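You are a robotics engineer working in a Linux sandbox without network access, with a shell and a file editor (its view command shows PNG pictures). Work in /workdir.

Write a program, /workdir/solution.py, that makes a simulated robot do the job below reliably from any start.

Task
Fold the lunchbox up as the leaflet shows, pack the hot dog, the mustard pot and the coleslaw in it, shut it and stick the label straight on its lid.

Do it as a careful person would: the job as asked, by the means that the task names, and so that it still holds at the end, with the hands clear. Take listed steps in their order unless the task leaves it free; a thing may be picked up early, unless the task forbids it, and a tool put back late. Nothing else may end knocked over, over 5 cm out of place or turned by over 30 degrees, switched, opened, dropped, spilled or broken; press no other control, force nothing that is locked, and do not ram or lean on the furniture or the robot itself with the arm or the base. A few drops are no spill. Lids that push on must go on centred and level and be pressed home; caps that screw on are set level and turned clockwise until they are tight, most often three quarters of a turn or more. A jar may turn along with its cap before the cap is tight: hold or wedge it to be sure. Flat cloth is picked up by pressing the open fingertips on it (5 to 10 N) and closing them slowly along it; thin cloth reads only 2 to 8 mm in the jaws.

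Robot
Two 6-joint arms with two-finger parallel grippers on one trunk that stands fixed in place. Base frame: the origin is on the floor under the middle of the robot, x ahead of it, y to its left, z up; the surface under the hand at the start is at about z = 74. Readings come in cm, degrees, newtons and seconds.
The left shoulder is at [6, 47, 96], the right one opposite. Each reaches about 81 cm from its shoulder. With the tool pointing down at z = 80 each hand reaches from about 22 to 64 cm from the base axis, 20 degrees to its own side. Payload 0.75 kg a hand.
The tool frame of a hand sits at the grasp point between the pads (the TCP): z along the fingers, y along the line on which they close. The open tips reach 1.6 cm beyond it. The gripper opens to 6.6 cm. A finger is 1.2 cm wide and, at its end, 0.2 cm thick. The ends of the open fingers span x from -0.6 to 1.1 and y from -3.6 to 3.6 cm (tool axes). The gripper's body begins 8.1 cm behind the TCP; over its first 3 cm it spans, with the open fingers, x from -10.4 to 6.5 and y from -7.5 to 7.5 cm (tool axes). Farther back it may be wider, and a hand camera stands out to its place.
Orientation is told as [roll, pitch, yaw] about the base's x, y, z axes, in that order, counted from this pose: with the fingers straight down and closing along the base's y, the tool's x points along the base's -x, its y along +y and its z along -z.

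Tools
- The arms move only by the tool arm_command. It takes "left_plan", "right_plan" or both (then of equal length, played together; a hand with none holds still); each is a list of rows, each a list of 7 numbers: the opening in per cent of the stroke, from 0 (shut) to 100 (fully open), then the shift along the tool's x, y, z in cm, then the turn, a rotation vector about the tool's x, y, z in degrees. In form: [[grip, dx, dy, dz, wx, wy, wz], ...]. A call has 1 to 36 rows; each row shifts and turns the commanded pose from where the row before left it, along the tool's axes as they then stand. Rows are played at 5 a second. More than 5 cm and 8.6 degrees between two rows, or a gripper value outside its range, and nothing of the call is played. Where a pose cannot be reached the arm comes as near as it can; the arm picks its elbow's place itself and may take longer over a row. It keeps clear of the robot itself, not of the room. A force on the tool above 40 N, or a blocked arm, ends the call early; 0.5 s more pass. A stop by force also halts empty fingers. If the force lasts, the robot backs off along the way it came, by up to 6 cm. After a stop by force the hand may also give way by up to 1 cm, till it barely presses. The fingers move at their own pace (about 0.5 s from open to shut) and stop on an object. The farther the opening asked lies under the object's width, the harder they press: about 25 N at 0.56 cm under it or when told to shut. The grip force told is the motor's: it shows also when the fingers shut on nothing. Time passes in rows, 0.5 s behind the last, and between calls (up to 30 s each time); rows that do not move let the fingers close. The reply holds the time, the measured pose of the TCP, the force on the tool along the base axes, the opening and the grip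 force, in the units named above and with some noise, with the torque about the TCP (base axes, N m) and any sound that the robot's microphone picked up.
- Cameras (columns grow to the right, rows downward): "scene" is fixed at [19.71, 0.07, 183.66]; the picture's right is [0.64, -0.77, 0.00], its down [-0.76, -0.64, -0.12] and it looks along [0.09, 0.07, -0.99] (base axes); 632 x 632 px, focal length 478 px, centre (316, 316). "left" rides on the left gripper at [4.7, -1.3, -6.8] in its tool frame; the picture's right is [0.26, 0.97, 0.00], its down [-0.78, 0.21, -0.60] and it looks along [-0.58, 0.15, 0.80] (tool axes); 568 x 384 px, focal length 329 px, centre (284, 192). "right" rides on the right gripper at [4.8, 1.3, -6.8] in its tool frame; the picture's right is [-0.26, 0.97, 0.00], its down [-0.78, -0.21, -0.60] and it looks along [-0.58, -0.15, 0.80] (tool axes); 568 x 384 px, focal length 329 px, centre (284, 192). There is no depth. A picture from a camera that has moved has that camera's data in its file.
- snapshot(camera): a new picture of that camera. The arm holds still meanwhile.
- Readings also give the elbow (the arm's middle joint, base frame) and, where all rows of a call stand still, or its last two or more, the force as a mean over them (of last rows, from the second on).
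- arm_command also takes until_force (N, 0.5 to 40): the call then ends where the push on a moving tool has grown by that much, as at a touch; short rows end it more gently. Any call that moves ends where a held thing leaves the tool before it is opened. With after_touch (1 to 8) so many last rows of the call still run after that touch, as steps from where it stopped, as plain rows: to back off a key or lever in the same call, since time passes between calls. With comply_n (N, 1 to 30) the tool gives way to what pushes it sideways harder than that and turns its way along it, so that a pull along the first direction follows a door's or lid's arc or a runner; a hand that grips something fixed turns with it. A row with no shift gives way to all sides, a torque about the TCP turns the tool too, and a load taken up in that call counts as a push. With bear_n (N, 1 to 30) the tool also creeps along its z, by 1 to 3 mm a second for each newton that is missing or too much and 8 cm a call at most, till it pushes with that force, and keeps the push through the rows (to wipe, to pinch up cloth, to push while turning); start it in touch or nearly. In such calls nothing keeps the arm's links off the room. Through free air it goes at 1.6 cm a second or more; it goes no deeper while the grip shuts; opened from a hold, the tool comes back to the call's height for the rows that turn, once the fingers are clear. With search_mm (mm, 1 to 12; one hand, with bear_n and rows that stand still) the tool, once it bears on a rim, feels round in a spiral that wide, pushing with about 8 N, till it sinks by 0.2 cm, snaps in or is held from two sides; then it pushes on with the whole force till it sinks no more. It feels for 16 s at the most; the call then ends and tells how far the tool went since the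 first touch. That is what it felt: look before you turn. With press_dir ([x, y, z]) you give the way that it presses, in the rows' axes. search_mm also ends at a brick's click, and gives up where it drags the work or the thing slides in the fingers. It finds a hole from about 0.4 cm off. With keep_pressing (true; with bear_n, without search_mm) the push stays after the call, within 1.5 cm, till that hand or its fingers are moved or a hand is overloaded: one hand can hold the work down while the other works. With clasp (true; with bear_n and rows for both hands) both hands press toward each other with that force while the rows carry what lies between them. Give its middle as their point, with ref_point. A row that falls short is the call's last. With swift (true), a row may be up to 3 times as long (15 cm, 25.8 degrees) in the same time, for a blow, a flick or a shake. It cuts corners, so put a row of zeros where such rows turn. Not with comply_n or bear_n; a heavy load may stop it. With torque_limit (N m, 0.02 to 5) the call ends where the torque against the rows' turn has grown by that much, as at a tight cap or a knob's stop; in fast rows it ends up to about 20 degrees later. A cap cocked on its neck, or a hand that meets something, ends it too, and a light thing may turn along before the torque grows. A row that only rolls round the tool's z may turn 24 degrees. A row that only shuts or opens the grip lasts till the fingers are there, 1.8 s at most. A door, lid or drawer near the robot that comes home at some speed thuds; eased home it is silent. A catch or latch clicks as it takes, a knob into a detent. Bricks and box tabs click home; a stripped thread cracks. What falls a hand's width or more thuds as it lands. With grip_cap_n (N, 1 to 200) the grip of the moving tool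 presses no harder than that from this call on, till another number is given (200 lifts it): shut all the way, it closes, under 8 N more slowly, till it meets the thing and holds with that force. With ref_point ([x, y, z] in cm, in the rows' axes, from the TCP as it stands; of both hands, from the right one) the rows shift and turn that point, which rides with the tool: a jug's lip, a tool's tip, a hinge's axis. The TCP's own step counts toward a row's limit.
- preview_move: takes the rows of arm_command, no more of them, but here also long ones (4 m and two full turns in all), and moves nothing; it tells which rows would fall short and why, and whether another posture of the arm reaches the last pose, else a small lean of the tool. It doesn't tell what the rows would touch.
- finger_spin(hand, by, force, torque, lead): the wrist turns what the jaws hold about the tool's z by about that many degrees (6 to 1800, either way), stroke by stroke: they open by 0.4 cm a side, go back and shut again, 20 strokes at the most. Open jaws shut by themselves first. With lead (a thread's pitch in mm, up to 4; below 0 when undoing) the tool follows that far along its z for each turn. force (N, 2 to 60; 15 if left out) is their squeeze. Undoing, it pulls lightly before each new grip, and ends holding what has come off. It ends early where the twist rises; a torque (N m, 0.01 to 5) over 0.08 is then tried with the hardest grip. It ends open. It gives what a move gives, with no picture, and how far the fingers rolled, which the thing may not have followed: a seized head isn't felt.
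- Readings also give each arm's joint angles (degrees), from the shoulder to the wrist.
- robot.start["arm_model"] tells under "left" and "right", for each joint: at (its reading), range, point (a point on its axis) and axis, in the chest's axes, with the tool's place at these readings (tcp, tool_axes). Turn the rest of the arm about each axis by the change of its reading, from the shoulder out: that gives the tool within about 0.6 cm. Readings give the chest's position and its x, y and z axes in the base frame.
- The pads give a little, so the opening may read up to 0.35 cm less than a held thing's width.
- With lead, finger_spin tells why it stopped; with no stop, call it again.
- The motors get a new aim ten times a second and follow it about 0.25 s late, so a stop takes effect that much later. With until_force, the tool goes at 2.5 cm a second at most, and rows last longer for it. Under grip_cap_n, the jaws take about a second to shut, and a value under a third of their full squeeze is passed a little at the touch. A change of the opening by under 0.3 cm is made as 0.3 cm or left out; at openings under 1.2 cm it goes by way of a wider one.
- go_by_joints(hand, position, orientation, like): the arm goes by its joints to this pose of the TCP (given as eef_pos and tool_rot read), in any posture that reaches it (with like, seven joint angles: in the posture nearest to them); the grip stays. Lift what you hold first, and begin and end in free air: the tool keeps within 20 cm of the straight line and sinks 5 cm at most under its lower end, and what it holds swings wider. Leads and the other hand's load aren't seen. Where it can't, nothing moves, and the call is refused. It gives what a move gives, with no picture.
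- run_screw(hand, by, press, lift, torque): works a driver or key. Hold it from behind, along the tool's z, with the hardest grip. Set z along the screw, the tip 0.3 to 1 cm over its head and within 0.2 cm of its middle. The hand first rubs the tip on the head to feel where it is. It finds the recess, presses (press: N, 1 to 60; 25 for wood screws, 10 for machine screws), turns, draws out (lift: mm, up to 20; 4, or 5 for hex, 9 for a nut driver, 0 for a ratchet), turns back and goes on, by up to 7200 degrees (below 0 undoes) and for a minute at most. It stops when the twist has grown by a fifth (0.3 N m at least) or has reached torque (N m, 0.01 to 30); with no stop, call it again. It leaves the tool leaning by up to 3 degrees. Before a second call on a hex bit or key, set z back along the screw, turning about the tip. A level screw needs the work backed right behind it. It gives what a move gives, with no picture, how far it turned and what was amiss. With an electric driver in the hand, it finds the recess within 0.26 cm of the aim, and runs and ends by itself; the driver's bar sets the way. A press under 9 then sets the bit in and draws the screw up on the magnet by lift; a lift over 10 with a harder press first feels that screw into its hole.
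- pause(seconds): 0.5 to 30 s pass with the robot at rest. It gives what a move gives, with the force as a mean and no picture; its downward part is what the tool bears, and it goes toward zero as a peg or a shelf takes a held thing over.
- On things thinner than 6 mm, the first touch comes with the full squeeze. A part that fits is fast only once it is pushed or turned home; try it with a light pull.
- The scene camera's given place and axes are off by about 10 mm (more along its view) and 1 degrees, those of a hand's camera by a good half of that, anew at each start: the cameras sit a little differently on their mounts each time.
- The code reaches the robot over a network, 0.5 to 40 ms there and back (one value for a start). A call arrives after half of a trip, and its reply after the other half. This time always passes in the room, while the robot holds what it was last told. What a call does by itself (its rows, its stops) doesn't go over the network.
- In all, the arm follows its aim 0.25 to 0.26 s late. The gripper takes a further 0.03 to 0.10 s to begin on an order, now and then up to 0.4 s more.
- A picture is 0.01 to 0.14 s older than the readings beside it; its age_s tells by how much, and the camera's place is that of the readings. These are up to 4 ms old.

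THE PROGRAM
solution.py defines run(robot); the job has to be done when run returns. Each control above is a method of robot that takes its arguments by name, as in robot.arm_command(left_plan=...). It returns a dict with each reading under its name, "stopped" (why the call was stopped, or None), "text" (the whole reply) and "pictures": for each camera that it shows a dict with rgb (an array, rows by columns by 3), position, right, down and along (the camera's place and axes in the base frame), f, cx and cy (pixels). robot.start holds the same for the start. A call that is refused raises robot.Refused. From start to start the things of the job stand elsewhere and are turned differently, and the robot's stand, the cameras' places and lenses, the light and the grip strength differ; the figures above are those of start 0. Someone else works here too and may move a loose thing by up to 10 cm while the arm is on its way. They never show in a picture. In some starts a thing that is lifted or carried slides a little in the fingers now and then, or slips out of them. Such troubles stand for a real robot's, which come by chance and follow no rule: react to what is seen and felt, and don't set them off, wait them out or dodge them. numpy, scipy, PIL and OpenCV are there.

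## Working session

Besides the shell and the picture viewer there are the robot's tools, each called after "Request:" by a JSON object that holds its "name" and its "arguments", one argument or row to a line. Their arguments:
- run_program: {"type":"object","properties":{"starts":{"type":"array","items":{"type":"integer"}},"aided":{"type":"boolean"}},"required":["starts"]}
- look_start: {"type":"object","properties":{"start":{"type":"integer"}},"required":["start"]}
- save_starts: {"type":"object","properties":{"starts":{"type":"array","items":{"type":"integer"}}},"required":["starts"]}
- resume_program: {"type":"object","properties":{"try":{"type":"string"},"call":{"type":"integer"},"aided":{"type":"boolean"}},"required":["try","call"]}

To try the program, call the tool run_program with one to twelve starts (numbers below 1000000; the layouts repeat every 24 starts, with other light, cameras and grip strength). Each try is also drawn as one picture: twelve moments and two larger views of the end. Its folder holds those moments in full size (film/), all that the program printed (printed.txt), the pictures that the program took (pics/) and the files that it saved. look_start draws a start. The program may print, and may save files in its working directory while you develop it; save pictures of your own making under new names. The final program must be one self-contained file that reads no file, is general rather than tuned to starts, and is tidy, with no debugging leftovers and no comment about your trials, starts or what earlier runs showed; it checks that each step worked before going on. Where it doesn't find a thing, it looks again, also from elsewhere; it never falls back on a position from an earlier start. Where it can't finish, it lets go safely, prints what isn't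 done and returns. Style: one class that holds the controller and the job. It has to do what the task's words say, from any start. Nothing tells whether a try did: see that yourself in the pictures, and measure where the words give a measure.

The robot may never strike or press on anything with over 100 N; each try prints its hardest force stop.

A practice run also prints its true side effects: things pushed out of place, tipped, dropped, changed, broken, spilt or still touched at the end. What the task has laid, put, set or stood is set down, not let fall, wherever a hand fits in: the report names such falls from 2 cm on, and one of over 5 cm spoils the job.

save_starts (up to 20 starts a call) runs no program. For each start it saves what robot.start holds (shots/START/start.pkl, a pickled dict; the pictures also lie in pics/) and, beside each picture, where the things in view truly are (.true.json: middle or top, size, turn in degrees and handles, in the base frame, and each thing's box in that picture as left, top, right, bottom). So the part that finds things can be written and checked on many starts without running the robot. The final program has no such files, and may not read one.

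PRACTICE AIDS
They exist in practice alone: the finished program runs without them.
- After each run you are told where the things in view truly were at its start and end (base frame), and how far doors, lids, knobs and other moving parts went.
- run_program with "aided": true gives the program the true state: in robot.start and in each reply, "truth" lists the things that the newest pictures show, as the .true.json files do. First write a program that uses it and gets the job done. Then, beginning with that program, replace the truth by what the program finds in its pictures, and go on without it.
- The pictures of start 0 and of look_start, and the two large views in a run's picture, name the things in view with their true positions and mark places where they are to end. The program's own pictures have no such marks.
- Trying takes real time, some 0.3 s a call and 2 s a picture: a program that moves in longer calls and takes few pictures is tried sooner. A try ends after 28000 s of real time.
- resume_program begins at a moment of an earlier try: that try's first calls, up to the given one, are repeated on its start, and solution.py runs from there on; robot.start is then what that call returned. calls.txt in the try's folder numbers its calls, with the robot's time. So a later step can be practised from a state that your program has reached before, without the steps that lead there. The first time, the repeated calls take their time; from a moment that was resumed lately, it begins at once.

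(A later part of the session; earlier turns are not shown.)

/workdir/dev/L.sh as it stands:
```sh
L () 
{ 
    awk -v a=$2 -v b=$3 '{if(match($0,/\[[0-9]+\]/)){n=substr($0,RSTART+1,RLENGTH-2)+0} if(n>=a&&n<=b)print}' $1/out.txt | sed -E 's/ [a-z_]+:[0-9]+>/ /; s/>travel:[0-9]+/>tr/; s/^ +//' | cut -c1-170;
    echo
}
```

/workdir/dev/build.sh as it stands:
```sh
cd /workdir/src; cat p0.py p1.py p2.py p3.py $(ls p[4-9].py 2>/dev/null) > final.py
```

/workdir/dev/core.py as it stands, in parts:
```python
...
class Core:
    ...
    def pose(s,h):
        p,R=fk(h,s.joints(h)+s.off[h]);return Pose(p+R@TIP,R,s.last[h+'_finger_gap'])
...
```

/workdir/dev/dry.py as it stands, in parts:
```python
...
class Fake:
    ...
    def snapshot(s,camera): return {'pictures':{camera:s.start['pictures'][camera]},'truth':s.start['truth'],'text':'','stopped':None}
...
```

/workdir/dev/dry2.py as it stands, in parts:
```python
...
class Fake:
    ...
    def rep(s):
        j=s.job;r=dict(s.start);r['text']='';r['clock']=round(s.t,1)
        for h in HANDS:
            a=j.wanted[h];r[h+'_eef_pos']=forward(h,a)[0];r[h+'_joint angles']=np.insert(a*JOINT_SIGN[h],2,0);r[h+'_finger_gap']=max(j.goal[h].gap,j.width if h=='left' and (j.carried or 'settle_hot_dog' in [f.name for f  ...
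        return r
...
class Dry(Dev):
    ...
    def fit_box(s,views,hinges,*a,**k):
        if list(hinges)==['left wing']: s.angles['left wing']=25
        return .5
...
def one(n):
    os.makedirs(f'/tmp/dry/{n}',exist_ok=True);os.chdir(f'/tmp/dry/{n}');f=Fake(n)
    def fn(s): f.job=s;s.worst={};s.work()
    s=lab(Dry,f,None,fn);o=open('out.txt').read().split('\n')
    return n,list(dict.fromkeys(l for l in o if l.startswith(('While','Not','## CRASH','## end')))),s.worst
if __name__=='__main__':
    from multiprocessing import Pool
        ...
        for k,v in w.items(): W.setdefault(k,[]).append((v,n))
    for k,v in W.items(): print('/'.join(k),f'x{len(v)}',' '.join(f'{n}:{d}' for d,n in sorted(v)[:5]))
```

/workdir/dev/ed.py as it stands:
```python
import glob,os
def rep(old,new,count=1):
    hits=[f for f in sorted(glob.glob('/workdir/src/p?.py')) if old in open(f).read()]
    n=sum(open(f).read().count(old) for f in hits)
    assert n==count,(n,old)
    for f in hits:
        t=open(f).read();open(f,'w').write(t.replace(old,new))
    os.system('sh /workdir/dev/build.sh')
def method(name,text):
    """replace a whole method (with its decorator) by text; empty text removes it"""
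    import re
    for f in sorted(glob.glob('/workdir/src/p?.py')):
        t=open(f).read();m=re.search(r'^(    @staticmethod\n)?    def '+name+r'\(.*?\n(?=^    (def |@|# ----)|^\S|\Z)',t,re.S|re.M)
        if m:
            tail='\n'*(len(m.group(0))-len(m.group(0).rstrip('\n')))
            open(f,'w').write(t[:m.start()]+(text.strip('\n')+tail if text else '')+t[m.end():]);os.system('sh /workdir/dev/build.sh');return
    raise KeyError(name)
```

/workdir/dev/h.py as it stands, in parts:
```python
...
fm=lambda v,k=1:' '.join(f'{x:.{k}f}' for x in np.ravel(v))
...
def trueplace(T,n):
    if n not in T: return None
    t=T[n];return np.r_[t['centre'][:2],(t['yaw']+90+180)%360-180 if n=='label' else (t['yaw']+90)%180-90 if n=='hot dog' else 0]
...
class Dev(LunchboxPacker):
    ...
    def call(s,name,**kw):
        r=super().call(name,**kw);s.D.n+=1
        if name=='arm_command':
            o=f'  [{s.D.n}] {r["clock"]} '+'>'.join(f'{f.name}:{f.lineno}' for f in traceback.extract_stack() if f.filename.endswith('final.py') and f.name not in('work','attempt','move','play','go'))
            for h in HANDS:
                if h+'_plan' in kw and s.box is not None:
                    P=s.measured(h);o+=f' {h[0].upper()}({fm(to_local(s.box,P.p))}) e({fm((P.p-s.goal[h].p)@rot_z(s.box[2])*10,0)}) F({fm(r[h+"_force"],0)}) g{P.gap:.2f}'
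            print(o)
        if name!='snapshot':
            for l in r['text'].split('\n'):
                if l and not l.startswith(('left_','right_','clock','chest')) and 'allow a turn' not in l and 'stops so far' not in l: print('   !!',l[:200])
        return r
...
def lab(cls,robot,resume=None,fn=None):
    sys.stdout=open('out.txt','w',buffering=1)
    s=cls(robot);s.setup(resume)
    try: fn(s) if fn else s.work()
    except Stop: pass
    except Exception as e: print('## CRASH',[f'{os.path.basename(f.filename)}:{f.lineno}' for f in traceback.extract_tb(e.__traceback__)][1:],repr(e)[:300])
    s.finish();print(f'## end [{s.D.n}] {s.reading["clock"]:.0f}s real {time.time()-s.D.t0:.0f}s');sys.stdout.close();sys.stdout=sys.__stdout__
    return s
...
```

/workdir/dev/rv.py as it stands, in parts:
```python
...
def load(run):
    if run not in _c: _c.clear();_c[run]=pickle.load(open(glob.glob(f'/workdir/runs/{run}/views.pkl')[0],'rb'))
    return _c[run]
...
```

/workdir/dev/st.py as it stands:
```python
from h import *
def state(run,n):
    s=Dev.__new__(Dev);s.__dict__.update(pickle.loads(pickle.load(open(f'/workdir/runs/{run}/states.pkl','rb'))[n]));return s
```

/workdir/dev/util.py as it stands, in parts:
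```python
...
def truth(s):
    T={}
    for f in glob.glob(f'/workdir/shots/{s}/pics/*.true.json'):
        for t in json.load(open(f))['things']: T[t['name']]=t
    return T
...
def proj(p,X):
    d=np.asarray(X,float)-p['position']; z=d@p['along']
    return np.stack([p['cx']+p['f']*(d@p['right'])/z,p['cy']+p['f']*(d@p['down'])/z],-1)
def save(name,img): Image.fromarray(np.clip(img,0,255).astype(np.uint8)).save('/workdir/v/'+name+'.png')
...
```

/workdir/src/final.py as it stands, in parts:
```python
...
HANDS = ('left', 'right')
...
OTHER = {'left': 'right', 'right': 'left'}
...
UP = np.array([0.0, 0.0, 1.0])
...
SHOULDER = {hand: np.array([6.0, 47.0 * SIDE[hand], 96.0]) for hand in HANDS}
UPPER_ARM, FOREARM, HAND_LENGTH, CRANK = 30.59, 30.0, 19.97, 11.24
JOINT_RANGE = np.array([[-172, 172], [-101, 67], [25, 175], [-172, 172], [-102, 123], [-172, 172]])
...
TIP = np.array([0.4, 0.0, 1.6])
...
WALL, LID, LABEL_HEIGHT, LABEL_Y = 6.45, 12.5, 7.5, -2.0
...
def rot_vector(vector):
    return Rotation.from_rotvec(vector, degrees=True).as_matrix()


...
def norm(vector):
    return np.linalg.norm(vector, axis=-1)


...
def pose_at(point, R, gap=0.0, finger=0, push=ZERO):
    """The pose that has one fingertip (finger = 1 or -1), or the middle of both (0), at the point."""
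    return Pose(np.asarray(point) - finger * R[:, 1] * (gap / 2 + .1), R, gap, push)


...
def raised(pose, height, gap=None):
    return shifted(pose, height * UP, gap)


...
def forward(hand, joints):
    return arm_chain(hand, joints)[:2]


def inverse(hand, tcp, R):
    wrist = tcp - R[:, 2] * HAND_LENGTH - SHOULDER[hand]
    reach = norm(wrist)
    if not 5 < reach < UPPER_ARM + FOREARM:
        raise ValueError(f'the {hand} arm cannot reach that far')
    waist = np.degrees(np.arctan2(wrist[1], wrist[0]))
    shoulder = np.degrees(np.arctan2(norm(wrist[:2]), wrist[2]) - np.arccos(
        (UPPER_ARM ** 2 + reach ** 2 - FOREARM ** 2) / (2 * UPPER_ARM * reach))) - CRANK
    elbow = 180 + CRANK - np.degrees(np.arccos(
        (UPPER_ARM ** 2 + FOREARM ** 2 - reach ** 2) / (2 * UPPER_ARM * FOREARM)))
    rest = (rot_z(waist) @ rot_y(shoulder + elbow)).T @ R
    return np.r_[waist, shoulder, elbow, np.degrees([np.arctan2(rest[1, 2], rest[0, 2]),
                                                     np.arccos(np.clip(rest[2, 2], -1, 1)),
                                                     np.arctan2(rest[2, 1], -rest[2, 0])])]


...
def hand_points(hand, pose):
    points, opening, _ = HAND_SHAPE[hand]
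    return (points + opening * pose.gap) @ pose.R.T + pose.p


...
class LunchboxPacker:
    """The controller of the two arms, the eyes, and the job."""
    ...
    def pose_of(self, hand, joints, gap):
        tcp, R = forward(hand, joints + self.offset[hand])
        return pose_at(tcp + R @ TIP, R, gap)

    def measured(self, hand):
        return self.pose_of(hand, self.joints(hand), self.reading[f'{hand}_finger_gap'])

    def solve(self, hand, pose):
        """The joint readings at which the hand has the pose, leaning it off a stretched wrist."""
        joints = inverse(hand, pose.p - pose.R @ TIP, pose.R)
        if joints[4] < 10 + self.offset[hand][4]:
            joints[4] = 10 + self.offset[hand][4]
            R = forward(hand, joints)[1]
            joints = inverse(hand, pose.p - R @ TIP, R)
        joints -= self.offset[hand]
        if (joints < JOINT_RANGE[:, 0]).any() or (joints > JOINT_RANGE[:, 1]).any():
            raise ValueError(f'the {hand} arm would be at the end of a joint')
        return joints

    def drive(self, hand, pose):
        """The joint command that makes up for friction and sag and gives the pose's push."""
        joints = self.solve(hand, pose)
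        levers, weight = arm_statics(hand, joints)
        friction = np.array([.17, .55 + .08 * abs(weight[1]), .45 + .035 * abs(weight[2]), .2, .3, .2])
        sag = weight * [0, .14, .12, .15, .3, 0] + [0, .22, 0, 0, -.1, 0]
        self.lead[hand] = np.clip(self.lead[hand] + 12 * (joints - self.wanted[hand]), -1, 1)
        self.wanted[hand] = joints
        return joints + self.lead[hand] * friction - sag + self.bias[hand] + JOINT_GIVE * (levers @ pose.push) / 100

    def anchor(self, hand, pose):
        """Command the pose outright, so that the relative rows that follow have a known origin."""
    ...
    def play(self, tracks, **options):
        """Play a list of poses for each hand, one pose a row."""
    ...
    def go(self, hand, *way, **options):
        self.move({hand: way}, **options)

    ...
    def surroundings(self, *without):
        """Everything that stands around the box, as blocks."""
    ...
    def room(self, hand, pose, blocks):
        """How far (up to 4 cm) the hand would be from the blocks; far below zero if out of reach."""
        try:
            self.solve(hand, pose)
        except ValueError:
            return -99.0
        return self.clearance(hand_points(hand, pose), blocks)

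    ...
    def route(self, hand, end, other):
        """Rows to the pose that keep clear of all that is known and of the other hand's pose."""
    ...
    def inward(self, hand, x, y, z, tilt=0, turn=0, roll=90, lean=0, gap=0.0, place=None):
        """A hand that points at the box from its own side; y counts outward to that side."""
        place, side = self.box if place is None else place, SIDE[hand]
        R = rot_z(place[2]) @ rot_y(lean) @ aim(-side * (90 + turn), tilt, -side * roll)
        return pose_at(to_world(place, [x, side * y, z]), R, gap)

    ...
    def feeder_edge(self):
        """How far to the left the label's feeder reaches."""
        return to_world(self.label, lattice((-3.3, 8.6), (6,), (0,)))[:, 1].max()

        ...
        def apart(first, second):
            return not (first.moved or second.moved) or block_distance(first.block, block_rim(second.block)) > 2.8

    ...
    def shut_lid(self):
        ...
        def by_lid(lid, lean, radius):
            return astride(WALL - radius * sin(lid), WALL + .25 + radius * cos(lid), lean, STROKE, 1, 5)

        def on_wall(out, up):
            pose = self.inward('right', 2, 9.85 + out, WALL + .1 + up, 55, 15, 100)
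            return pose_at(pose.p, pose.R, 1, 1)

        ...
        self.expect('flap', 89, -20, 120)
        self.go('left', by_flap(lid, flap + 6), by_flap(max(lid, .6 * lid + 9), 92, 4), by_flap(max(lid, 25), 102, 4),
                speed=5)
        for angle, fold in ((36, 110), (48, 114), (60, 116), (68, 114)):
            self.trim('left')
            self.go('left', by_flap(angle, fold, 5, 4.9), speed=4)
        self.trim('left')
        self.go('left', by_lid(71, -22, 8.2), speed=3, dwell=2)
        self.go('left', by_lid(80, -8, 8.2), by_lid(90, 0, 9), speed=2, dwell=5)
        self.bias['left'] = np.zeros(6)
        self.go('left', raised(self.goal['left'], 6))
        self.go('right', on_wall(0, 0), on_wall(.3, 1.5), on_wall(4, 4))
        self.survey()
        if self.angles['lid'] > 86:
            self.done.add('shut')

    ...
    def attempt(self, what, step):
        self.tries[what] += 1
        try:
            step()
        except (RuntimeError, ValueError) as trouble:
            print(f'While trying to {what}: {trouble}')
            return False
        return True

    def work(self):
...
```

```bash
cd /workdir/dev; python3 - <<'EOF'
from ed import *
rep('''    def solve(self, hand, pose):
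        """The joint readings at which the hand has the pose, leaning it off a stretched wrist."""
        joints = inverse(hand, pose.p - pose.R @ TIP, pose.R)
''','''    def solve(self, hand, pose, lean=10):
        """The joint readings at which the hand has the pose, leaning it off a stretched elbow or wrist."""
        R = pose.R
        for _ in range(2 * lean):
            wrist = pose.p - R @ (TIP + HAND_LENGTH * UP) - SHOULDER[hand]
            if norm(wrist) < UPPER_ARM + FOREARM - .7:
                break
            axis = np.cross(R[:, 2], wrist)
            R = rot_vector(.5 * axis / norm(axis)) @ R
        joints = inverse(hand, pose.p - R @ TIP, R)
''')
rep('''            self.solve(hand, pose)
        except ValueError:''','''            self.solve(hand, pose, lean=0)
        except ValueError:''')
EOF
cat > dry3.py <<'EOF'
"""noisy dry run"""
from dry2 import *
import dry2
class Noisy(Dry):
    def calibrate(s):
        LunchboxPacker.calibrate(s)
        for h in HANDS: s.offset[h]=s.rng.normal(0,[1.2,.4,.6,2.5,1.6,2.5])
        s.goal={h:s.pose_of(h,s.wanted[h],s.goal[h].gap) for h in HANDS}
    def fit_box(s,views,hinges,*a,**k):
        if list(hinges)==['left wing']: s.angles['left wing']=25;return .5
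        sig=np.array([.4,.5,1.2]) if s.hold else np.array([.7,.9,2.2])
        s.box=s.box+s.rng.normal(0,sig)
        for n,(lo,hi) in hinges.items():
            if 'outer' not in n and hi>lo: s.angles[n]=np.clip(s.angles[n]+s.rng.normal(0,2 if n in('back','lid') else 4),lo,hi)
        return .5
    def attempt(s,what,step):
        def st():
            try: step()
            except ValueError as e:
                raise ValueError(str(e)[4:22]+' '+'>'.join(f'{f.name}:{f.lineno}' for f in traceback.extract_tb(e.__traceback__)[1:] if f.name not in('move','go','solve','inverse','travel','route','sweep'))+' '+fm(s.box))
        return Dev.attempt(s,what,st)
def one(n):
    os.makedirs(f'/tmp/dry/{n}',exist_ok=True);os.chdir(f'/tmp/dry/{n}');f=Fake(n%24)
    def fn(s): f.job=s;s.worst={};s.rng=np.random.default_rng(n);s.work()
    s=lab(Noisy,f,None,fn);o=open('out.txt').read().split('\n')
    return n,[l.replace('While trying to ','') for l in o if l.startswith(('While','Not','## CRASH'))],s.worst
if __name__=='__main__':
    from multiprocessing import Pool
    W={}
    for n,l,w in Pool(2).imap(one,range(int(sys.argv[1]),int(sys.argv[2]))):
        if l: print(n,len(l),l[0][:170],'| FAIL'*l[-1].startswith('Not'),flush=True)
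        for k,v in w.items(): W.setdefault(k,[]).append((v,n))
    for k,v in W.items():
        if 'elbow' not in k and min(v)[0]<(0 if 'roll' not in k else 4): print('/'.join(k),f'x{len(v)}',' '.join(f'{n}:{d}' for d,n in sorted(v)[:4]))
EOF
export OMP_NUM_THREADS=1 OPENBLAS_NUM_THREADS=1; time timeout 570 python3 dry3.py 0 48
```

```text
2 1 raise the front wall: left arm would be  fold_front:1373 40.3 7.7 1.5 
17 1 raise the back wall: right arm would be fold_back:1299>take_wing:1285>lift_wing:1268>pin:1072 30.7 6.7 2.4 
44 1 raise the back wall: right arm would be fold_back:1313>set_back_crease:1336 41.2 9.9 -1.4 
47 6 raise the back wall: right arm would be fold_back:1299>take_wing:1285>lift_wing:1268>pin:1071 30.7 7.2 2.9 | FAIL
fold_back:1302/r/body/stand x20 36:-0.2 42:-0.0 5:0.3 29:0.3
fold_back:1307/r/body/stand x20 36:-0.2 42:-0.0 5:0.3 29:0.3
fold_front:1373/l/roll x25 43:0.7 6:2.4 14:2.7 25:3.0
fold_front:1375/l/roll x19 43:2.0 6:3.7 14:4.1 25:4.3
shut_lid>travel:603/r/body/feeder x6 14:-0.3 20:-0.1 3:0.1 23:0.1
shut_lid:1712/r/body/feeder x9 14:-0.4 27:-0.4 44:-0.3 20:-0.2
shut_lid:1725/r/body/feeder x6 14:-0.2 20:-0.1 27:-0.1 44:-0.1
lay_label>show_label:1789/r/body/stand x4 6:-0.8 15:0.0 29:0.4 40:0.8
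lay_label:1817/r/body/stand x5 6:-0.1 15:0.5 29:0.5 41:0.8
lay_label:1820/r/body/stand x7 6:-0.2 15:0.2 29:0.4 40:0.6
calibrate>travel:603/l/roll x2 9:2.2 33:2.2
fold_back:1302/r/body/feeder x4 9:-0.5 33:-0.4 15:0.1 39:0.6
fold_back:1307/r/body/feeder x4 33:-0.6 9:-0.5 15:0.1 39:0.6
real	7m4.796s
user	13m27.644s
sys	0m2.334s
```

```bash
cd /workdir; grep -n "def solve" -A22 src/final.py; ls dev/dry3.py; cd dev; python3 - <<'EOF'
from st import *
s=state('133_start24',0)
for box in ([30.2,6.6,0],[30.7,6.7,2.4],[31,7.8,3],[29.4,5.4,-3]):
    s.box=np.array(box)
    for a in ((20,5,.3,28,-15,72),(20,5,1.8,28,-15,72),(20,4.5,.3,30,-22,65),(20,4,.3,30,-25,62)):
        P=s.inward('right',*a)
        try: print(box,a,fm(inverse('right',P.p-P.R@TIP,P.R)))
        except Exception as e: print(box,a,e)
EOF
```

```text
403:    def solve(self, hand, pose, lean=10):
404-        """The joint readings at which the hand has the pose, leaning it off a stretched elbow or wrist."""
405-        R = pose.R
406-        for _ in range(2 * lean):
407-            wrist = pose.p - R @ (TIP + HAND_LENGTH * UP) - SHOULDER[hand]
408-            if norm(wrist) < UPPER_ARM + FOREARM - .7:
409-                break
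410-            axis = np.cross(R[:, 2], wrist)
411-            R = rot_vector(.5 * axis / norm(axis)) @ R
412-        joints = inverse(hand, pose.p - R @ TIP, R)
413-        if joints[4] < 10 + self.offset[hand][4]:
414-            joints[4] = 10 + self.offset[hand][4]
415-            R = forward(hand, joints)[1]
416-            joints = inverse(hand, pose.p - R @ TIP, R)
417-        joints -= self.offset[hand]
418-        if (joints < JOINT_RANGE[:, 0]).any() or (joints > JOINT_RANGE[:, 1]).any():
419-            raise ValueError(f'the {hand} arm would be at the end of a joint')
420-        return joints
421-
422-    def drive(self, hand, pose):
423-        """The joint command that makes up for friction and sag and gives the pose's push."""
424-        joints = self.solve(hand, pose)
425-        levers, weight = arm_statics(hand, joints)
dev/dry3.py
[30.2, 6.6, 0] (20, 5, 0.3, 28, -15, 72) 42.8 62.4 49.5 20.5 45.7 28.3
[30.2, 6.6, 0] (20, 5, 1.8, 28, -15, 72) 42.8 60.8 49.8 20.0 47.0 28.9
[30.2, 6.6, 0] (20, 4.5, 0.3, 30, -22, 65) 44.0 60.5 54.1 18.8 39.1 29.0
[30.2, 6.6, 0] (20, 4, 0.3, 30, -25, 62) 44.9 60.9 53.4 16.1 38.4 31.6
[30.7, 6.7, 2.4] (20, 5, 0.3, 28, -15, 72) 42.7 66.8 40.5 20.2 50.9 27.5
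[30.7, 6.7, 2.4] (20, 5, 1.8, 28, -15, 72) 42.7 65.2 40.8 19.8 52.1 28.0
[30.7, 6.7, 2.4] (20, 4.5, 0.3, 30, -22, 65) 43.8 64.2 46.5 19.0 43.6 27.5
[30.7, 6.7, 2.4] (20, 4, 0.3, 30, -25, 62) 44.7 64.5 45.9 16.5 42.8 29.7
[31, 7.8, 3] (20, 5, 0.3, 28, -15, 72) 43.3 72.3 29.4 18.8 56.2 29.8
[31, 7.8, 3] (20, 5, 1.8, 28, -15, 72) 43.3 70.6 29.9 18.5 57.3 30.3
[31, 7.8, 3] (20, 4.5, 0.3, 30, -22, 65) 44.4 68.4 37.9 17.6 47.7 29.5
[31, 7.8, 3] (20, 4, 0.3, 30, -25, 62) 45.2 68.8 37.2 15.3 47.1 31.5
[29.4, 5.4, -3] (20, 5, 0.3, 28, -15, 72) 42.3 56.1 62.5 21.9 38.7 27.9
[29.4, 5.4, -3] (20, 5, 1.8, 28, -15, 72) 42.3 54.5 62.7 21.2 40.0 28.7
[29.4, 5.4, -3] (20, 4.5, 0.3, 30, -22, 65) 43.6 54.9 65.8 19.8 32.6 29.4
[29.4, 5.4, -3] (20, 4, 0.3, 30, -25, 62) 44.5 55.2 65.0 16.5 31.9 32.6
```

```bash
cd /workdir/dev; python3 - <<'EOF'
from ed import *
rep('''    reach = norm(wrist)
    if not 5 < reach < UPPER_ARM + FOREARM:
        raise ValueError(f'the {hand} arm cannot reach that far')
''','''    reach = np.clip(norm(wrist), 1, UPPER_ARM + FOREARM - .01)
''')
method('solve','''
    def solve(self, hand, pose, lean=10):
        """The joint readings at which the hand has the pose, leaning it by some degrees off the joints' ends."""
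        R, (low, high) = pose.R, JOINT_RANGE.T + self.offset[hand]
        joints = inverse(hand, pose.p - R @ TIP, R)
        for _ in range(2 * lean):
            if joints[1] < high[1] - 1.5 and joints[2] > low[2] + 2:
                break
            axis = np.cross(R[:, 2], pose.p - SHOULDER[hand])
            R = rot_vector(.5 * axis / norm(axis)) @ R
            joints = inverse(hand, pose.p - R @ TIP, R)
        bend = max(0, 10 + self.offset[hand][4] - joints[4])
        roll = np.clip(np.clip(joints[5], low[5] + 1, high[5] - 1) - joints[5], -lean, lean)
        if bend or roll:
            R = forward(hand, joints + [0, 0, 0, 0, bend, roll])[1]
            joints = inverse(hand, pose.p - R @ TIP, R)
        if (joints < low).any() or (joints > high).any():
            raise ValueError(f'the {hand} arm does not reach there')
        return joints - self.offset[hand]
''')
EOF
python3 - <<'EOF'
from st import *
from util import truth
s=state('133_start24',0)
for n in range(24):
    s.label=trueplace(truth(n),'label');s.food={}
    out=[]
    for box in ([38,6,0],[38,4.5,0]):
        s.box=np.array(box,float)
        for tilt in (55,50,45):
            def on_wall(out, up):
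                pose = s.inward('right', 2, 9.85 + out, WALL + .1 + up, tilt, 15, 100)
                return pose_at(pose.p, pose.R, 1, 1)
            out.append(min(s.room('right',on_wall(*a),s.surroundings('table')) for a in((0,0),(1.6,.6),(3,2))))
    if min(out)<2: print(n,fm(s.label),fm(s.feeder_edge()),fm(out))
EOF
```

```text
3 34.1 -27.2 7.0 -20.2 0.3 1.5 2.4 0.0 0.6 1.3
9 29.4 -25.2 -4.0 -19.0 1.5 2.0 2.4 1.4 1.4 1.9
11 39.1 -30.0 -26.0 -23.2 2.8 3.6 4.0 1.7 2.6 3.5
13 33.5 -29.1 24.0 -20.1 1.1 1.8 2.4 0.6 0.9 1.6
14 43.5 -25.8 5.0 -19.1 0.1 0.9 1.9 -0.7 0.1 0.8
20 36.8 -27.8 24.0 -18.8 0.1 1.0 1.4 -0.4 0.0 0.9
23 38.6 -28.7 19.0 -20.2 0.3 1.6 2.4 -0.1 0.5 1.4
```

```bash
cd /workdir; cat dev/pv.py; for r in 76 92; do grep -c . runs/134_start$r/calls.txt; ls runs/134_start$r/pics | tail -70 | grep png | tr '\n' ' '; echo; done
```

```text
import sys
from util import *
import numpy as np,cv2
r=sys.argv[1];ims=[]
for n in sys.argv[2:]:
    f=glob.glob(f'/workdir/runs/{r}/pics/{int(n):03d}_*.png')[0];im=np.array(Image.open(f).convert('RGB'))
    im=np.ascontiguousarray(cv2.resize(im[120:408,100:526],(568,384)) if 'scene' in f else im[::-1,::-1]);cv2.putText(im,n,(4,24),0,.9,(0,200,0),2);ims.append(im)
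M=grid(ims,int(np.ceil(len(ims)**.5)));k=min(1,(.8e6/M.shape[0]/M.shape[1])**.5);save('a',cv2.resize(M,None,fx=k,fy=k,interpolation=cv2.INTER_AREA))
545
460_scene.png 468_left.png 469_scene.png 472_left.png 473_right.png 474_scene.png 493_left.png 494_right.png 495_scene.png 497_left.png 498_right.png 499_scene.png 512_left.png 513_right.png 514_scene.png 516_right.png 518_right.png 524_left.png 525_scene.png 529_left.png 531_left.png 537_left.png 538_right.png 539_scene.png 541_right.png 543_right.png 549_left.png 550_scene.png 554_left.png 565_left.png 566_right.png 567_scene.png 574_left.png 575_right.png 576_scene.png 
541
461_left.png 462_scene.png 464_left.png 470_right.png 471_scene.png 480_right.png 481_scene.png 484_left.png 485_right.png 486_scene.png 491_left.png 492_scene.png 501_left.png 502_scene.png 504_left.png 505_scene.png 513_left.png 514_scene.png 517_left.png 518_right.png 519_scene.png 535_left.png 536_right.png 537_scene.png 539_right.png 541_right.png 547_left.png 548_scene.png 552_left.png 564_left.png 565_right.png 566_scene.png 573_left.png 574_right.png 575_scene.png 
```

```bash
cd /workdir/dev; grep -n "def solve" -A3 ../src/final.py; python3 - <<'EOF'
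from ed import *
rep('''            pose = self.inward('right', 2, 9.85 + out, WALL + .1 + up, 55, 15, 100)
''','''            tilt = np.interp(self.box[1] - self.feeder_edge(), [24, 28], [45, 55])
            pose = self.inward('right', 2, 9.85 + out, WALL + .1 + up, tilt, 15, 100)
''')
EOF
python3 pv.py 134_start76 518 525 529 531 543 554
```

```text
401:    def solve(self, hand, pose, lean=10):
402-        """The joint readings at which the hand has the pose, leaning it by some degrees off the joints' ends."""
403-        R, (low, high) = pose.R, JOINT_RANGE.T + self.offset[hand]
404-        joints = inverse(hand, pose.p - R @ TIP, R)
```

View /workdir/v/a.png

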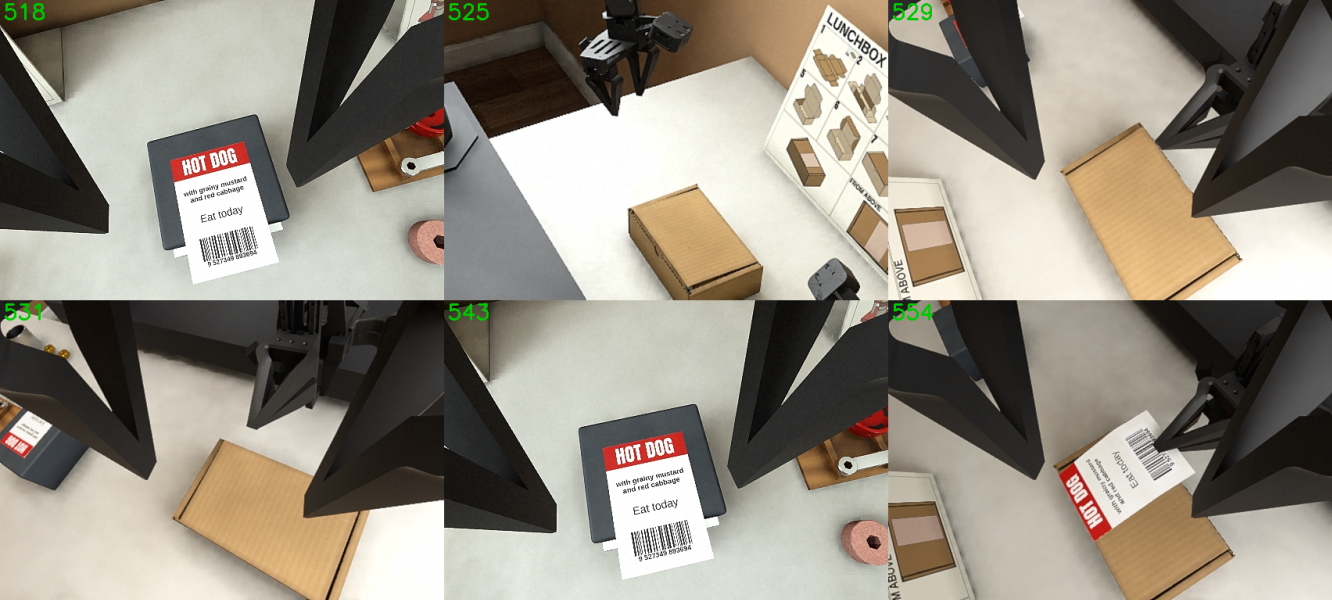

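```bash
cd /workdir; sed -n 484,525p runs/134_start76/calls.txt | tr '\n' ';'; echo; cat runs/134_start76/pics/518_right.json | head -c 600; echo; cat runs/134_start76/pics/543_right.json | head -c 600
```

```text
484 868.5 s arm_command;485 869.9 s arm_command;486 875.9 s arm_command;487 879.6 s arm_command;488 880.4 s arm_command;489 880.4 s snapshot;490 880.5 s snapshot;491 883.5 s arm_command;492 888.6 s arm_command;493 893.2 s arm_command;494 893.3 s snapshot;495 895.2 s arm_command;496 895.2 s snapshot;497 900.9 s arm_command;498 901.6 s go_by_joints;499 908.5 s arm_command;500 909.4 s go_by_joints;501 913.1 s arm_command;502 913.1 s snapshot;503 913.2 s snapshot;504 913.2 s snapshot;505 916.1 s arm_command;506 916.1 s snapshot;507 918.3 s arm_command;508 918.3 s snapshot;509 923.8 s arm_command;510 925.1 s arm_command;511 931.1 s arm_command;512 935.0 s arm_command;513 935.8 s arm_command;514 935.8 s snapshot;515 935.9 s snapshot;516 938.5 s arm_command;517 943.4 s arm_command;518 948.2 s arm_command;519 948.2 s snapshot;520 954.3 s arm_command;521 956.6 s arm_command;522 958.4 s arm_command;523 961.3 s arm_command;524 963.8 s arm_command;525 965.0 s arm_command;
{"position": [40.11, -35.7, 105.66], "right": [0.2296, 0.9707, 0.071], "down": [0.9072, -0.2399, 0.3458], "along": [0.3527, -0.015, -0.9356], "f": 329.2, "cx": 284.0, "cy": 192.0, "age_s": 0.093}
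{"position": [40.03, -35.06, 104.2], "right": [0.2042, 0.9789, 0.009], "down": [0.9215, -0.1953, 0.3356], "along": [0.3303, -0.0602, -0.9419], "f": 329.2, "cx": 284.0, "cy": 192.0, "age_s": 0.098}
```

```bash
cd /workdir; cat > solution.py <<'EOF'
import sys; sys.path.insert(0,'/workdir/dev')
from h import *
from util import proj
def run(robot):
    r=robot.snapshot(camera='right');p=robot.snapshot(camera='scene')['pictures']['scene']
    u=proj({k:np.array(v) for k,v in p.items()},[40,-35,82])
    im=np.hstack([r['pictures']['right']['rgb'][::-1,::-1],cv2.resize(cv2.getRectSubPix(p['rgb'],(128,128),tuple(map(float,u))),(384,384))])
    Image.fromarray(im).save(f'/workdir/v/k{int(r["clock"])}.png')
    print(r['right_eef_pos'],r['right_tool_rot'],r['right_finger_gap'],r['right_force'],[(t['name'],t['centre']) for t in r.get('truth',[]) if 'label' in t['name']])
EOF
rm -f v/k*.png
```

```text
(no output)
```

Request:
{"name": "resume_program", "arguments": {
  "try": "134_start76",
  "call": 485,
  "aided": true
}}

```text
start 76: the program crashed; ended at 870 s after 2 calls; force stops 0; side effects: none; picture: runs/135_start76/film.png
truly, at the start (base frame, cm): lunchbox middle [30.8, 11.4, 74.2], turned -73.0 degrees; hot dog middle [30.5, 39.3, 76.0], turned 45.0 degrees; mustard pot middle [45.0, 29.9, 75.6], turned 51.0 degrees; coleslaw middle [51.8, 44.0, 75.7], turned 136.0 degrees; label middle [43.4, -35.1, 81.5], turned -90.0 degrees; lunchbox right front ear middle [25.7, -3.7, 74.2], turned to -0.0 degrees (shut 90.0, open 0.0); lunchbox right outer wall middle [34.9, -1.5, 74.2], turned to 0.0 degrees (shut 90.0, open 0.0); lunchbox right wall top middle [35.9, -4.8, 74.2], turned to 0.0 degrees (shut 90.0, open 0.0); lunchbox left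 inner wall middle [24.7, 30.8, 74.2], turned to -0.0 degrees (shut 90.0, open 0.0); lunchbox right inner wall middle [37.0, -8.1, 74.2], turned to -0.0 degrees (shut 90.0, open 0.0); lunchbox left back ear middle [36.0, 26.5, 74.2], turned to 0.0 degrees (shut 90.0, open 0.0); lunchbox left lid wing middle [45.6, 28.1, 74.1], turned to -0.0 degrees (shut 90.0, open 0.0); lunchbox left wall top middle [25.7, 27.6, 74.2], turned to -0.0 degrees (shut 90.0, open 0.0); lunchbox front wall middle [21.8, 8.5, 74.2], turned to -0.0 degrees (shut 90.0, open 0.0); lunchbox right back ear middle [43.7, 1.9, 74.1], turned to 0.0 degrees (shut 90.0, open 0.0); lunchbox left outer wall middle [26.8, 24.2, 74.2], turned to 0.0 degrees (shut 90.0, open 0.0)
truly, at the end (base frame, cm): hot dog middle [42.3, 6.9, 76.1], turned 88.0 degrees; mustard pot middle [37.4, 3.5, 75.6], turned 66.0 degrees; coleslaw middle [37.0, 11.3, 76.0], turned 136.0 degrees; label middle [43.4, -35.1, 81.5], turned -90.0 degrees; label feeder middle [46.0, -35.1, 77.7], turned -90.0 degrees; lunchbox left wall top middle [39.2, 17.5, 80.5], turned to 83.7 degrees (shut 90.0, open 0.0); lunchbox left lid wing middle [39.0, 16.6, 78.5], turned to 91.9 degrees (shut 90.0, open 0.0); lunchbox lid middle [39.2, 7.5, 80.8], turned to 85.1 degrees (shut 90.0, open 0.0); lunchbox left inner wall middle [39.2, 17.1, 77.4], turned to 95.6 degrees (shut 90.0, open 0.0); lunchbox left outer wall middle [39.2, 17.8, 77.3], turned to 89.6 degrees (shut 90.0, open 0.0); lunchbox tuck flap middle [33.0, 7.5, 78.4], turned to 94.2 degrees (shut 90.0, open 0.0); lunchbox front wall middle [32.7, 7.5, 77.3], turned to 89.5 degrees (shut 90.0, open 0.0); lunchbox right wall top middle [39.1, -2.5, 80.5], turned to 83.6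 degrees (shut 90.0, open 0.0); lunchbox right lid wing middle [38.8, -1.7, 78.5], turned to 89.9 degrees (shut 90.0, open 0.0); lunchbox right outer wall middle [39.1, -2.9, 77.3], turned to 89.6 degrees (shut 90.0, open 0.0)
truly, parts that move: lunchbox right front ear turns from 90 (shut) to 0 (open) degrees: -0 at the start, -25 to 143.9 on the way, 89.6 at the end; lunchbox right outer wall turns from 90 (shut) to 0 (open) degrees: 0 at the start, 0 to 90.4 on the way, 89.6 at the end; lunchbox right wall top turns from 90 (shut) to 0 (open) degrees: 0 at the start, 0 to 99.5 on the way, 83.6 at the end; lunchbox left inner wall turns from 90 (shut) to 0 (open) degrees: -0 at the start, -0 to 109.9 on the way, 95.6 at the end; lunchbox right inner wall turns from 90 (shut) to 0 (open) degrees: -0 at the start, -0 to 108 on the way, 95.7 at the end; lunchbox left back ear turns from 90 (shut) to 0 (open) degrees: 0 at the start, -41.1 to 147.9 on the way, 89.6 at the end; lunchbox left lid wing turns from 90 (shut) to 0 (open) degrees: -0 at the start, -27.8 to 155.4 on the way, 91.9 at the end; lunchbox left wall top turns from 90 (shut) to 0 (open) degrees: -0 at the start, -0 to 99.2 on the way, 83.7 at the end
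Traceback (most recent call last):
  File "solution.py", line 8, in run
    Image.fromarray(im).save(f'/workdir/v/k{int(r["clock"])}.png')
                                                ~^^^^^^^^^
KeyError: 'clock'
```

```bash
cd /workdir; sed -i 's/int(r\["clock"\])/int(robot.start["clock"])/; s/print(r\[.right_eef_pos.\],r\[.right_tool_rot.\],r\[.right_finger_gap.\],r\[.right_force.\],/print([robot.start["right_"+k] for k in("eef_pos","tool_rot","finger_gap","force")],/' solution.py; ls runs/135_start76/pics | head; cd dev; python3 - <<'EOF'
from h import *
for r in sorted(glob.glob('/workdir/runs/133_start*/views.pkl')):
    V,F=pickle.load(open(r,'rb'))
    o=[(n,v['T']['lunchbox lid']['now']) for n,v in V.items() if 'lunchbox lid' in v['T'] and v['name']=='scene']
    print(r.split('/')[-2],o[-5:])
EOF
cd ../runs; . ../dev/L.sh; grep "## " 133_start24/out.txt | tail -5
```

```text
539_right.json
539_right.png
540_scene.json
540_scene.png
133_start24 [(467, 1.5), (482, 86.7), (493, 86.7), (510, 91.1), (519, 91.5)]
133_start27 [(501, 0.9), (516, 88.8), (527, 88.8), (544, 90.9), (553, 91.5)]
133_start33 [(483, 0.7), (498, 90.9), (509, 90.9), (526, 90.9), (535, 91.5)]
133_start36 [(444, 1.7), (459, 89.3), (470, 89.3), (488, 90.9), (497, 91.5)]
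133_start39 [(510, 0.6), (525, 90.9), (536, 90.9), (554, 90.9), (563, 91.4)]
133_start50 [(488, 1.0), (503, 88.3), (514, 88.3), (531, 90.9), (540, 91.5)]
133_start58 [(487, 1.1), (502, 90.3), (513, 90.3), (530, 91.0), (539, 91.5)]
133_start67 [(477, 1.0), (492, 87.2), (503, 87.2), (521, 91.0), (530, 91.5)]
## [462] 813s shut the lid
## [482] 846s lay the label on the lid
## [506] 903s press the label on
## [519] 933s let go
## end [523] 941s real 1340s
```

```bash
cd /workdir/dev; python3 - <<'EOF'
from ed import *
rep('''        self.go('left', by_lid(80, -8, 8.2), by_lid(90, 0, 9), speed=2, dwell=5)
        self.bias['left'] = np.zeros(6)
        self.go('left', raised(self.goal['left'], 6))
''','''        self.go('left', by_lid(80, -8, 8.2), by_lid(90, 0, 9), speed=2)
        self.bias['left'] = np.zeros(6)
        self.go('left', *[by_lid(95, 0, 9)] * 5, raised(by_lid(90, 0, 9), 6))
''')
EOF
python3 - <<'EOF'
from util import *
import numpy as np,cv2
a=np.array(Image.open('/workdir/runs/135_start76/pics/539_right.png').convert('RGB'))[::-1,::-1]
b=np.array(Image.open('/workdir/runs/135_start76/pics/540_scene.png').convert('RGB'));p=json.load(open('/workdir/runs/135_start76/pics/540_scene.json'))
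u=proj({k:np.array(v) for k,v in p.items()},[40,-35,82])
save('a',np.hstack([a,cv2.resize(cv2.getRectSubPix(b,(128,128),tuple(map(float,u))),(384,384))]))
EOF
```

```text
(no output)
```

View /workdir/v/a.png

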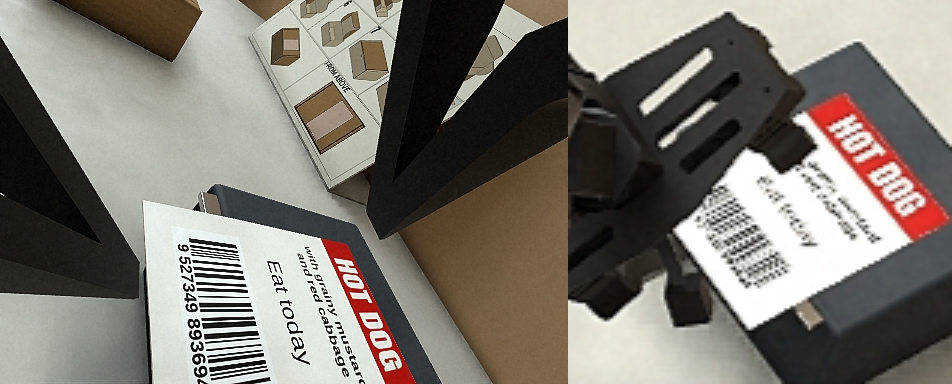

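Request:
{"name": "resume_program", "arguments": {
  "try": "134_start76",
  "call": 486,
  "aided": true
}}

```text
start 76: the program ran to its end; ended at 876 s after 2 calls; force stops 0; side effects: none; picture: runs/136_start76/film.png
truly, at the start (base frame, cm): lunchbox middle [30.8, 11.4, 74.2], turned -73.0 degrees; hot dog middle [30.5, 39.3, 76.0], turned 45.0 degrees; mustard pot middle [45.0, 29.9, 75.6], turned 51.0 degrees; coleslaw middle [51.8, 44.0, 75.7], turned 136.0 degrees; label middle [43.4, -35.1, 81.5], turned -90.0 degrees; lunchbox right front ear middle [25.7, -3.7, 74.2], turned to -0.0 degrees (shut 90.0, open 0.0); lunchbox right outer wall middle [34.9, -1.5, 74.2], turned to 0.0 degrees (shut 90.0, open 0.0); lunchbox right wall top middle [35.9, -4.8, 74.2], turned to 0.0 degrees (shut 90.0, open 0.0); lunchbox left inner wall middle [24.7, 30.8, 74.2], turned to -0.0 degrees (shut 90.0, open 0.0); lunchbox right inner wall middle [37.0, -8.1, 74.2], turned to -0.0 degrees (shut 90.0, open 0.0); lunchbox left back ear middle [36.0, 26.5, 74.2], turned to 0.0 degrees (shut 90.0, open 0.0); lunchbox left lid wing middle [45.6, 28.1, 74.1], turned to -0.0 degrees (shut 90.0, open 0.0); lunchbox left wall top middle [25.7, 27.6, 74.2], turned to -0.0 degrees (shut 90.0, open 0.0); lunchbox front wall middle [21.8, 8.5, 74.2], turned to -0.0 degrees (shut 90.0, open 0.0); lunchbox right back ear middle [43.7, 1.9, 74.1], turned to 0.0 degrees (shut 90.0, open 0.0); lunchbox left outer wall middle [26.8, 24.2, 74.2], turned to 0.0 degrees (shut 90.0, open 0.0)
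truly, at the end (base frame, cm): lunchbox middle [39.2, 7.5, 74.1], turned -90.0 degrees; label middle [43.4, -35.1, 81.5], turned -90.0 degrees; label feeder middle [46.0, -35.1, 77.7], turned -90.0 degrees; lunchbox left wall top middle [39.2, 17.5, 80.5], turned to 83.7 degrees (shut 90.0, open 0.0); lunchbox left lid wing middle [39.0, 16.6, 78.5], turned to 91.9 degrees (shut 90.0, open 0.0); lunchbox lid middle [39.2, 7.5, 80.8], turned to 85.1 degrees (shut 90.0, open 0.0); lunchbox left inner wall middle [39.2, 17.1, 77.4], turned to 95.6 degrees (shut 90.0, open 0.0); lunchbox left outer wall middle [39.2, 17.8, 77.3], turned to 89.6 degrees (shut 90.0, open 0.0); lunchbox tuck flap middle [33.0, 7.5, 78.4], turned to 94.2 degrees (shut 90.0, open 0.0); lunchbox front wall middle [32.7, 7.5, 77.3], turned to 89.5 degrees (shut 90.0, open 0.0); mill bridge middle [48.5, -61.5, 76.4], turned -90.0 degrees; parts rest middle [46.5, -61.5, 74.8], turned -90.0 degrees; lunchbox back wall middle [45.5, 7.4, 77.3], turned to 91.2 degrees (shut 90.0, open 0.0); thumb nut middle [25.0, -60.5, 74.8], turned -180.0 degrees; lunchbox right wall top middle [39.1, -2.5, 80.5], turned to 83.6 degrees (shut 90.0, open 0.0); lunchbox right outer wall middle [39.1, -2.9, 77.3], turned to 89.6 degrees (shut 90.0, open 0.0)
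truly, parts that move: lunchbox right front ear turns from 90 (shut) to 0 (open) degrees: -0 at the start, -0 to -0 on the way, -0 at the end; lunchbox right outer wall turns from 90 (shut) to 0 (open) degrees: 0 at the start, 0 to 89.6 on the way, 89.6 at the end; lunchbox right wall top turns from 90 (shut) to 0 (open) degrees: 0 at the start, 0 to 83.6 on the way, 83.6 at the end; lunchbox left inner wall turns from 90 (shut) to 0 (open) degrees: -0 at the start, -0 to 95.6 on the way, 95.6 at the end; lunchbox right inner wall turns from 90 (shut) to 0 (open) degrees: -0 at the start, -0 to -0 on the way, -0 at the end; lunchbox left back ear turns from 90 (shut) to 0 (open) degrees: 0 at the start, 0 to 0 on the way, 0 at the end; lunchbox left lid wing turns from 90 (shut) to 0 (open) degrees: -0 at the start, -0 to 91.9 on the way, 91.9 at the end; lunchbox left wall top turns from 90 (shut) to 0 (open) degrees: -0 at the start, -0 to 83.7 on the way, 83.7 at the end
[[38.44, -33.36, 85.16], [-41.4, -3.2, 92.1], 0.0, [1.9, 0.2, 4.1]] [('label', [43.4, -35.1, 81.5]), ('label feeder', [46.0, -35.1, 77.7])]
```

View /workdir/v/k875.png

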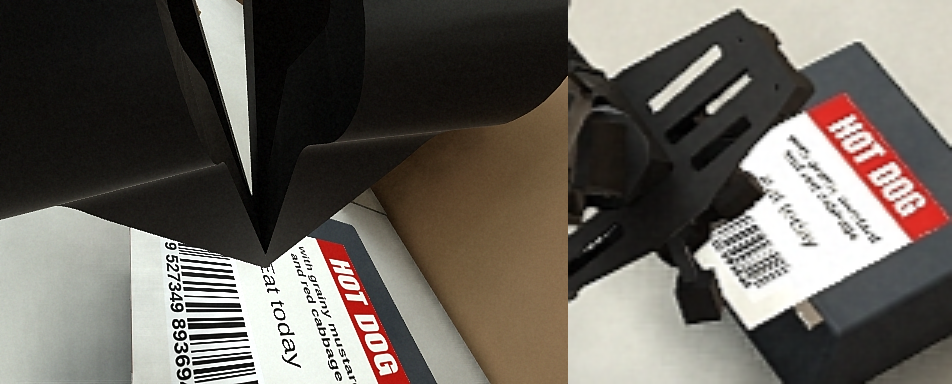

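```bash
cd /workdir/runs; python3 - <<'EOF'
import re,glob,numpy as np
A=[]
for f in sorted(glob.glob('133_*/out.txt')+glob.glob('129_*/out.txt')):
    big=[]
    for l in open(f):
        m=re.match(r'\s+\[(\d+)\] [\d.]+ (\S+travel:\d+) (.*)',l)
        if m:
            for h,e in re.findall(r'([LR])\([^)]*\) e\(([^)]*)\)',m.group(3)):
                d=np.linalg.norm([float(x) for x in e.split()]);A.append(d)
                if d>7: big.append(f'{m.group(1)}{h}:{d:.0f}')
    print(f.split('/')[0],' '.join(big[:25]))
print(np.percentile(A,[50,90,95,99]))
EOF
cat 133_*/out.txt | grep '!!' | sed -E 's/[0-9.]+/N/g' | cut -c1-150 | sort | uniq -c | sort -rn | head -20
```

```text
129_start26 334L:7 397L:129
129_start29 275L:8
129_start30 
129_start31 
129_start32 398R:8
129_start34 
129_start45 229L:7 315L:9 412L:8 422L:8
129_start47 349R:12 397L:7
133_start24 370R:7
133_start27 216L:7 320L:8 403R:12
133_start33 385R:11
133_start36 349R:12
133_start39 412R:12
133_start50 387R:15
133_start58 351R:8
133_start67 318L:8 348R:9 451L:8
[2.23606798 4.24264069 5.         7.00568542]
     16    !! heard: click, click
      3    !! stopped in row N (right hand): the held thing left the tool; the commanded pose is now the measured one
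      3    !! stopped in row N (left hand): the held thing left the tool; the commanded pose is now the measured one
      1    !! left hand out of reach, approached as far as the arm can: row N (row N: the arm would meet the robot's body; short by N cm and N degrees)
```

```bash
cd /workdir/runs; . ../dev/L.sh; L 133_start50 384 392; L 129_start26 395 399; grep -c go_by 134_start*/calls.txt | tr '\n' ' '; grep -n go_by 134_start76/calls.txt | tr '\n' ';'; grep -n "def lookout" -A22 ../src/final.py
```

```text
* fit[384] q0.31 true(37.6 12.3 0.4) err(0.0 -0.1 -0.7) 
[385] 662.5 look_inside:1581>tr L(-3.7 2.4 17.9) e(-1 2 -1) F(2 -0 5) g6.36
* coleslaw[386] (35.4 16.0 89.7) err(0.3 -0.1 89.7)
## [386] 662s pack the mustard pot
[387] 664.6 survey:952>tr L(-6.2 12.7 25.8) e(-3 1 -2) F(10 -4 -0) g6.36 R(-5.4 -12.6 27.5) e(1 -1 15) F(2 5 5) g6.60
* fit[390] q0.35 true(37.6 12.3 0.4) err(0.0 0.0 -0.7) 
[391] 667.4 seek_food:1006>tr L(-7.9 31.4 27.2) e(-1 1 2) F(1 -1 -6) g6.36
* mustard pot[392] None true(58.4 46.1 0.0)

[395] 691.6 seek_food:1004>tr L(5.1 4.6 26.7) e(-2 -1 -3) F(0 -1 4) g6.44
* mustard pot[396] None true(61.6 46.0 0.0)
[397] 695.2 seek_food:1004>tr L(2.6 -6.9 31.0) e(87 86 40) F(12 -9 10) g6.44
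!! left hand out of reach, approached as far as the arm can: row 10 (row 10: the arm would meet the other arm; short by 2.0 cm and 4.0 degrees)
!! stopped in row 11 (left hand): the force on the tool passed its limit at 40 N (the readings are from after the stop) (hand on the other arm); the commanded pose is now
While trying to pack the mustard pot: stopped in row 11 (left hand): the force on the tool passed its limit at 40 N (the readings are from after the stop) (hand on the ot
## [397] 695s take stock
[398] 699.0 <genexpr>:1861>take_stock:1844>let_go:1840>tr L(-8.5 31.7 24.6) e(-0 0 6) F(8 -2 3) g6.44

134_start73/calls.txt:4 134_start76/calls.txt:10 134_start77/calls.txt:4 134_start78/calls.txt:8 134_start79/calls.txt:14 134_start83/calls.txt:8 134_start85/calls.txt:8 134_start86/calls.txt:6 134_start88/calls.txt:6 134_start89/calls.txt:8 134_start92/calls.txt:10 134_start94/calls.txt:6 1:1 1.1 s go_by_joints;2:2 3.5 s go_by_joints;446:446 814.4 s go_by_joints;447:447 815.2 s go_by_joints;450:450 818.2 s go_by_joints;451:451 819.0 s go_by_joints;498:498 901.6 s go_by_joints;500:500 909.4 s go_by_joints;543:543 1004.7 s go_by_joints;545:545 1008.6 s go_by_joints;666:    def lookout(self, hand, target, azimuth, tilt, height):
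667-        """The handiest pose from which the camera looks at the target in the given direction."""
668-        blocks = self.surroundings() + self.card_blocks()
669-        neighbour = cKDTree(hand_points(OTHER[hand], self.goal[OTHER[hand]]))
670-        straighten = Rotation.align_vectors([UP, [0, 1, 0]], [GAZE[hand], [0, 1, 0]], [100, 1])[0].as_matrix()
671-
672-        def merit(pose):
673-            room = self.room(hand, pose, blocks)
674-            if room < -50:
675-                return -1e6
676-            room = min(room, neighbour.query(hand_points(hand, pose))[0].min() - 2)
677-            miss = norm(np.cross(target - pose.p, pose.R @ GAZE[hand]))
678-            effort = abs(self.solve(hand, pose) - self.wanted[hand]).max() + .3 * abs(self.solve(hand, pose)[5])
679-            return 100 * min(room, 3) - 15 * miss - effort
680-
681-        return max((self.viewpoint(hand, target, aim(azimuth, tilt, spin) @ straighten, height + extra)
682-                    for spin in (0, -45, 45, -90, 90, -135, 135) for extra in (0, 7)),
683-                   key=lambda pose: merit(pose) - 6 * pose.p[2])
684-
685-    @staticmethod
686-    def rate(view, layers, probes, places):
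687-        """For each place of a thing, the weighted sum of the picture's layers at the thing's probes."""
688-        points, layer, weights = probes
```

```bash
cd /workdir/dev; python3 - <<'EOF'
from ed import *
method('travel','''
    def travel(self, ends):
        """Bring the hands to their poses through free air, together where they stay well apart."""
        def near(row):
            left, right = (hand_points(hand, track[min(row, len(track) - 1)]) for hand, track in tracks.items())
            return cKDTree(left).query(right, distance_upper_bound=5)[0].min() < 4

        tracks, poses = {}, dict(self.goal)
        for hand, end in ends.items():
            tracks[hand] = self.route(hand, end, poses[OTHER[hand]])
            poses[hand] = end
        if len(tracks) == 2 and not any(map(near, range(max(map(len, tracks.values()))))):
            self.play(tracks)
        else:
            for hand, track in tracks.items():
                self.play({hand: track})
        for hand, end in ends.items():
            if norm(self.measured(hand).p - end.p) > .9:
                self.anchor(hand, end)
''')
EOF
grep -n "go_by" ../runs/134_start92/calls.txt | tr '\n' ';'; ls ../runs/134_start92/pics | grep png | awk -F_ '$1>400 && $1<465' | tr '\n' ' '
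```

```text
1:1 1.3 s go_by_joints;2:2 3.7 s go_by_joints;257:257 502.3 s go_by_joints;258:258 503.1 s go_by_joints;402:402 686.2 s go_by_joints;404:404 691.1 s go_by_joints;486:486 859.6 s go_by_joints;487:487 860.4 s go_by_joints;539:539 962.5 s go_by_joints;541:541 966.3 s go_by_joints;402_left.png 405_left.png 407_left.png 409_left.png 411_left.png 414_left.png 416_left.png 418_left.png 420_left.png 423_left.png 425_left.png 435_left.png 436_scene.png 438_left.png 444_left.png 445_right.png 446_scene.png 448_left.png 449_right.png 450_scene.png 452_left.png 454_left.png 456_left.png 459_left.png 461_left.png 462_scene.png 464_left.png 
```

```bash
cd /workdir/dev; python3 pv.py 134_start92 425 435 436 438 452 454 456 459 464
```

```text
(no output)
```

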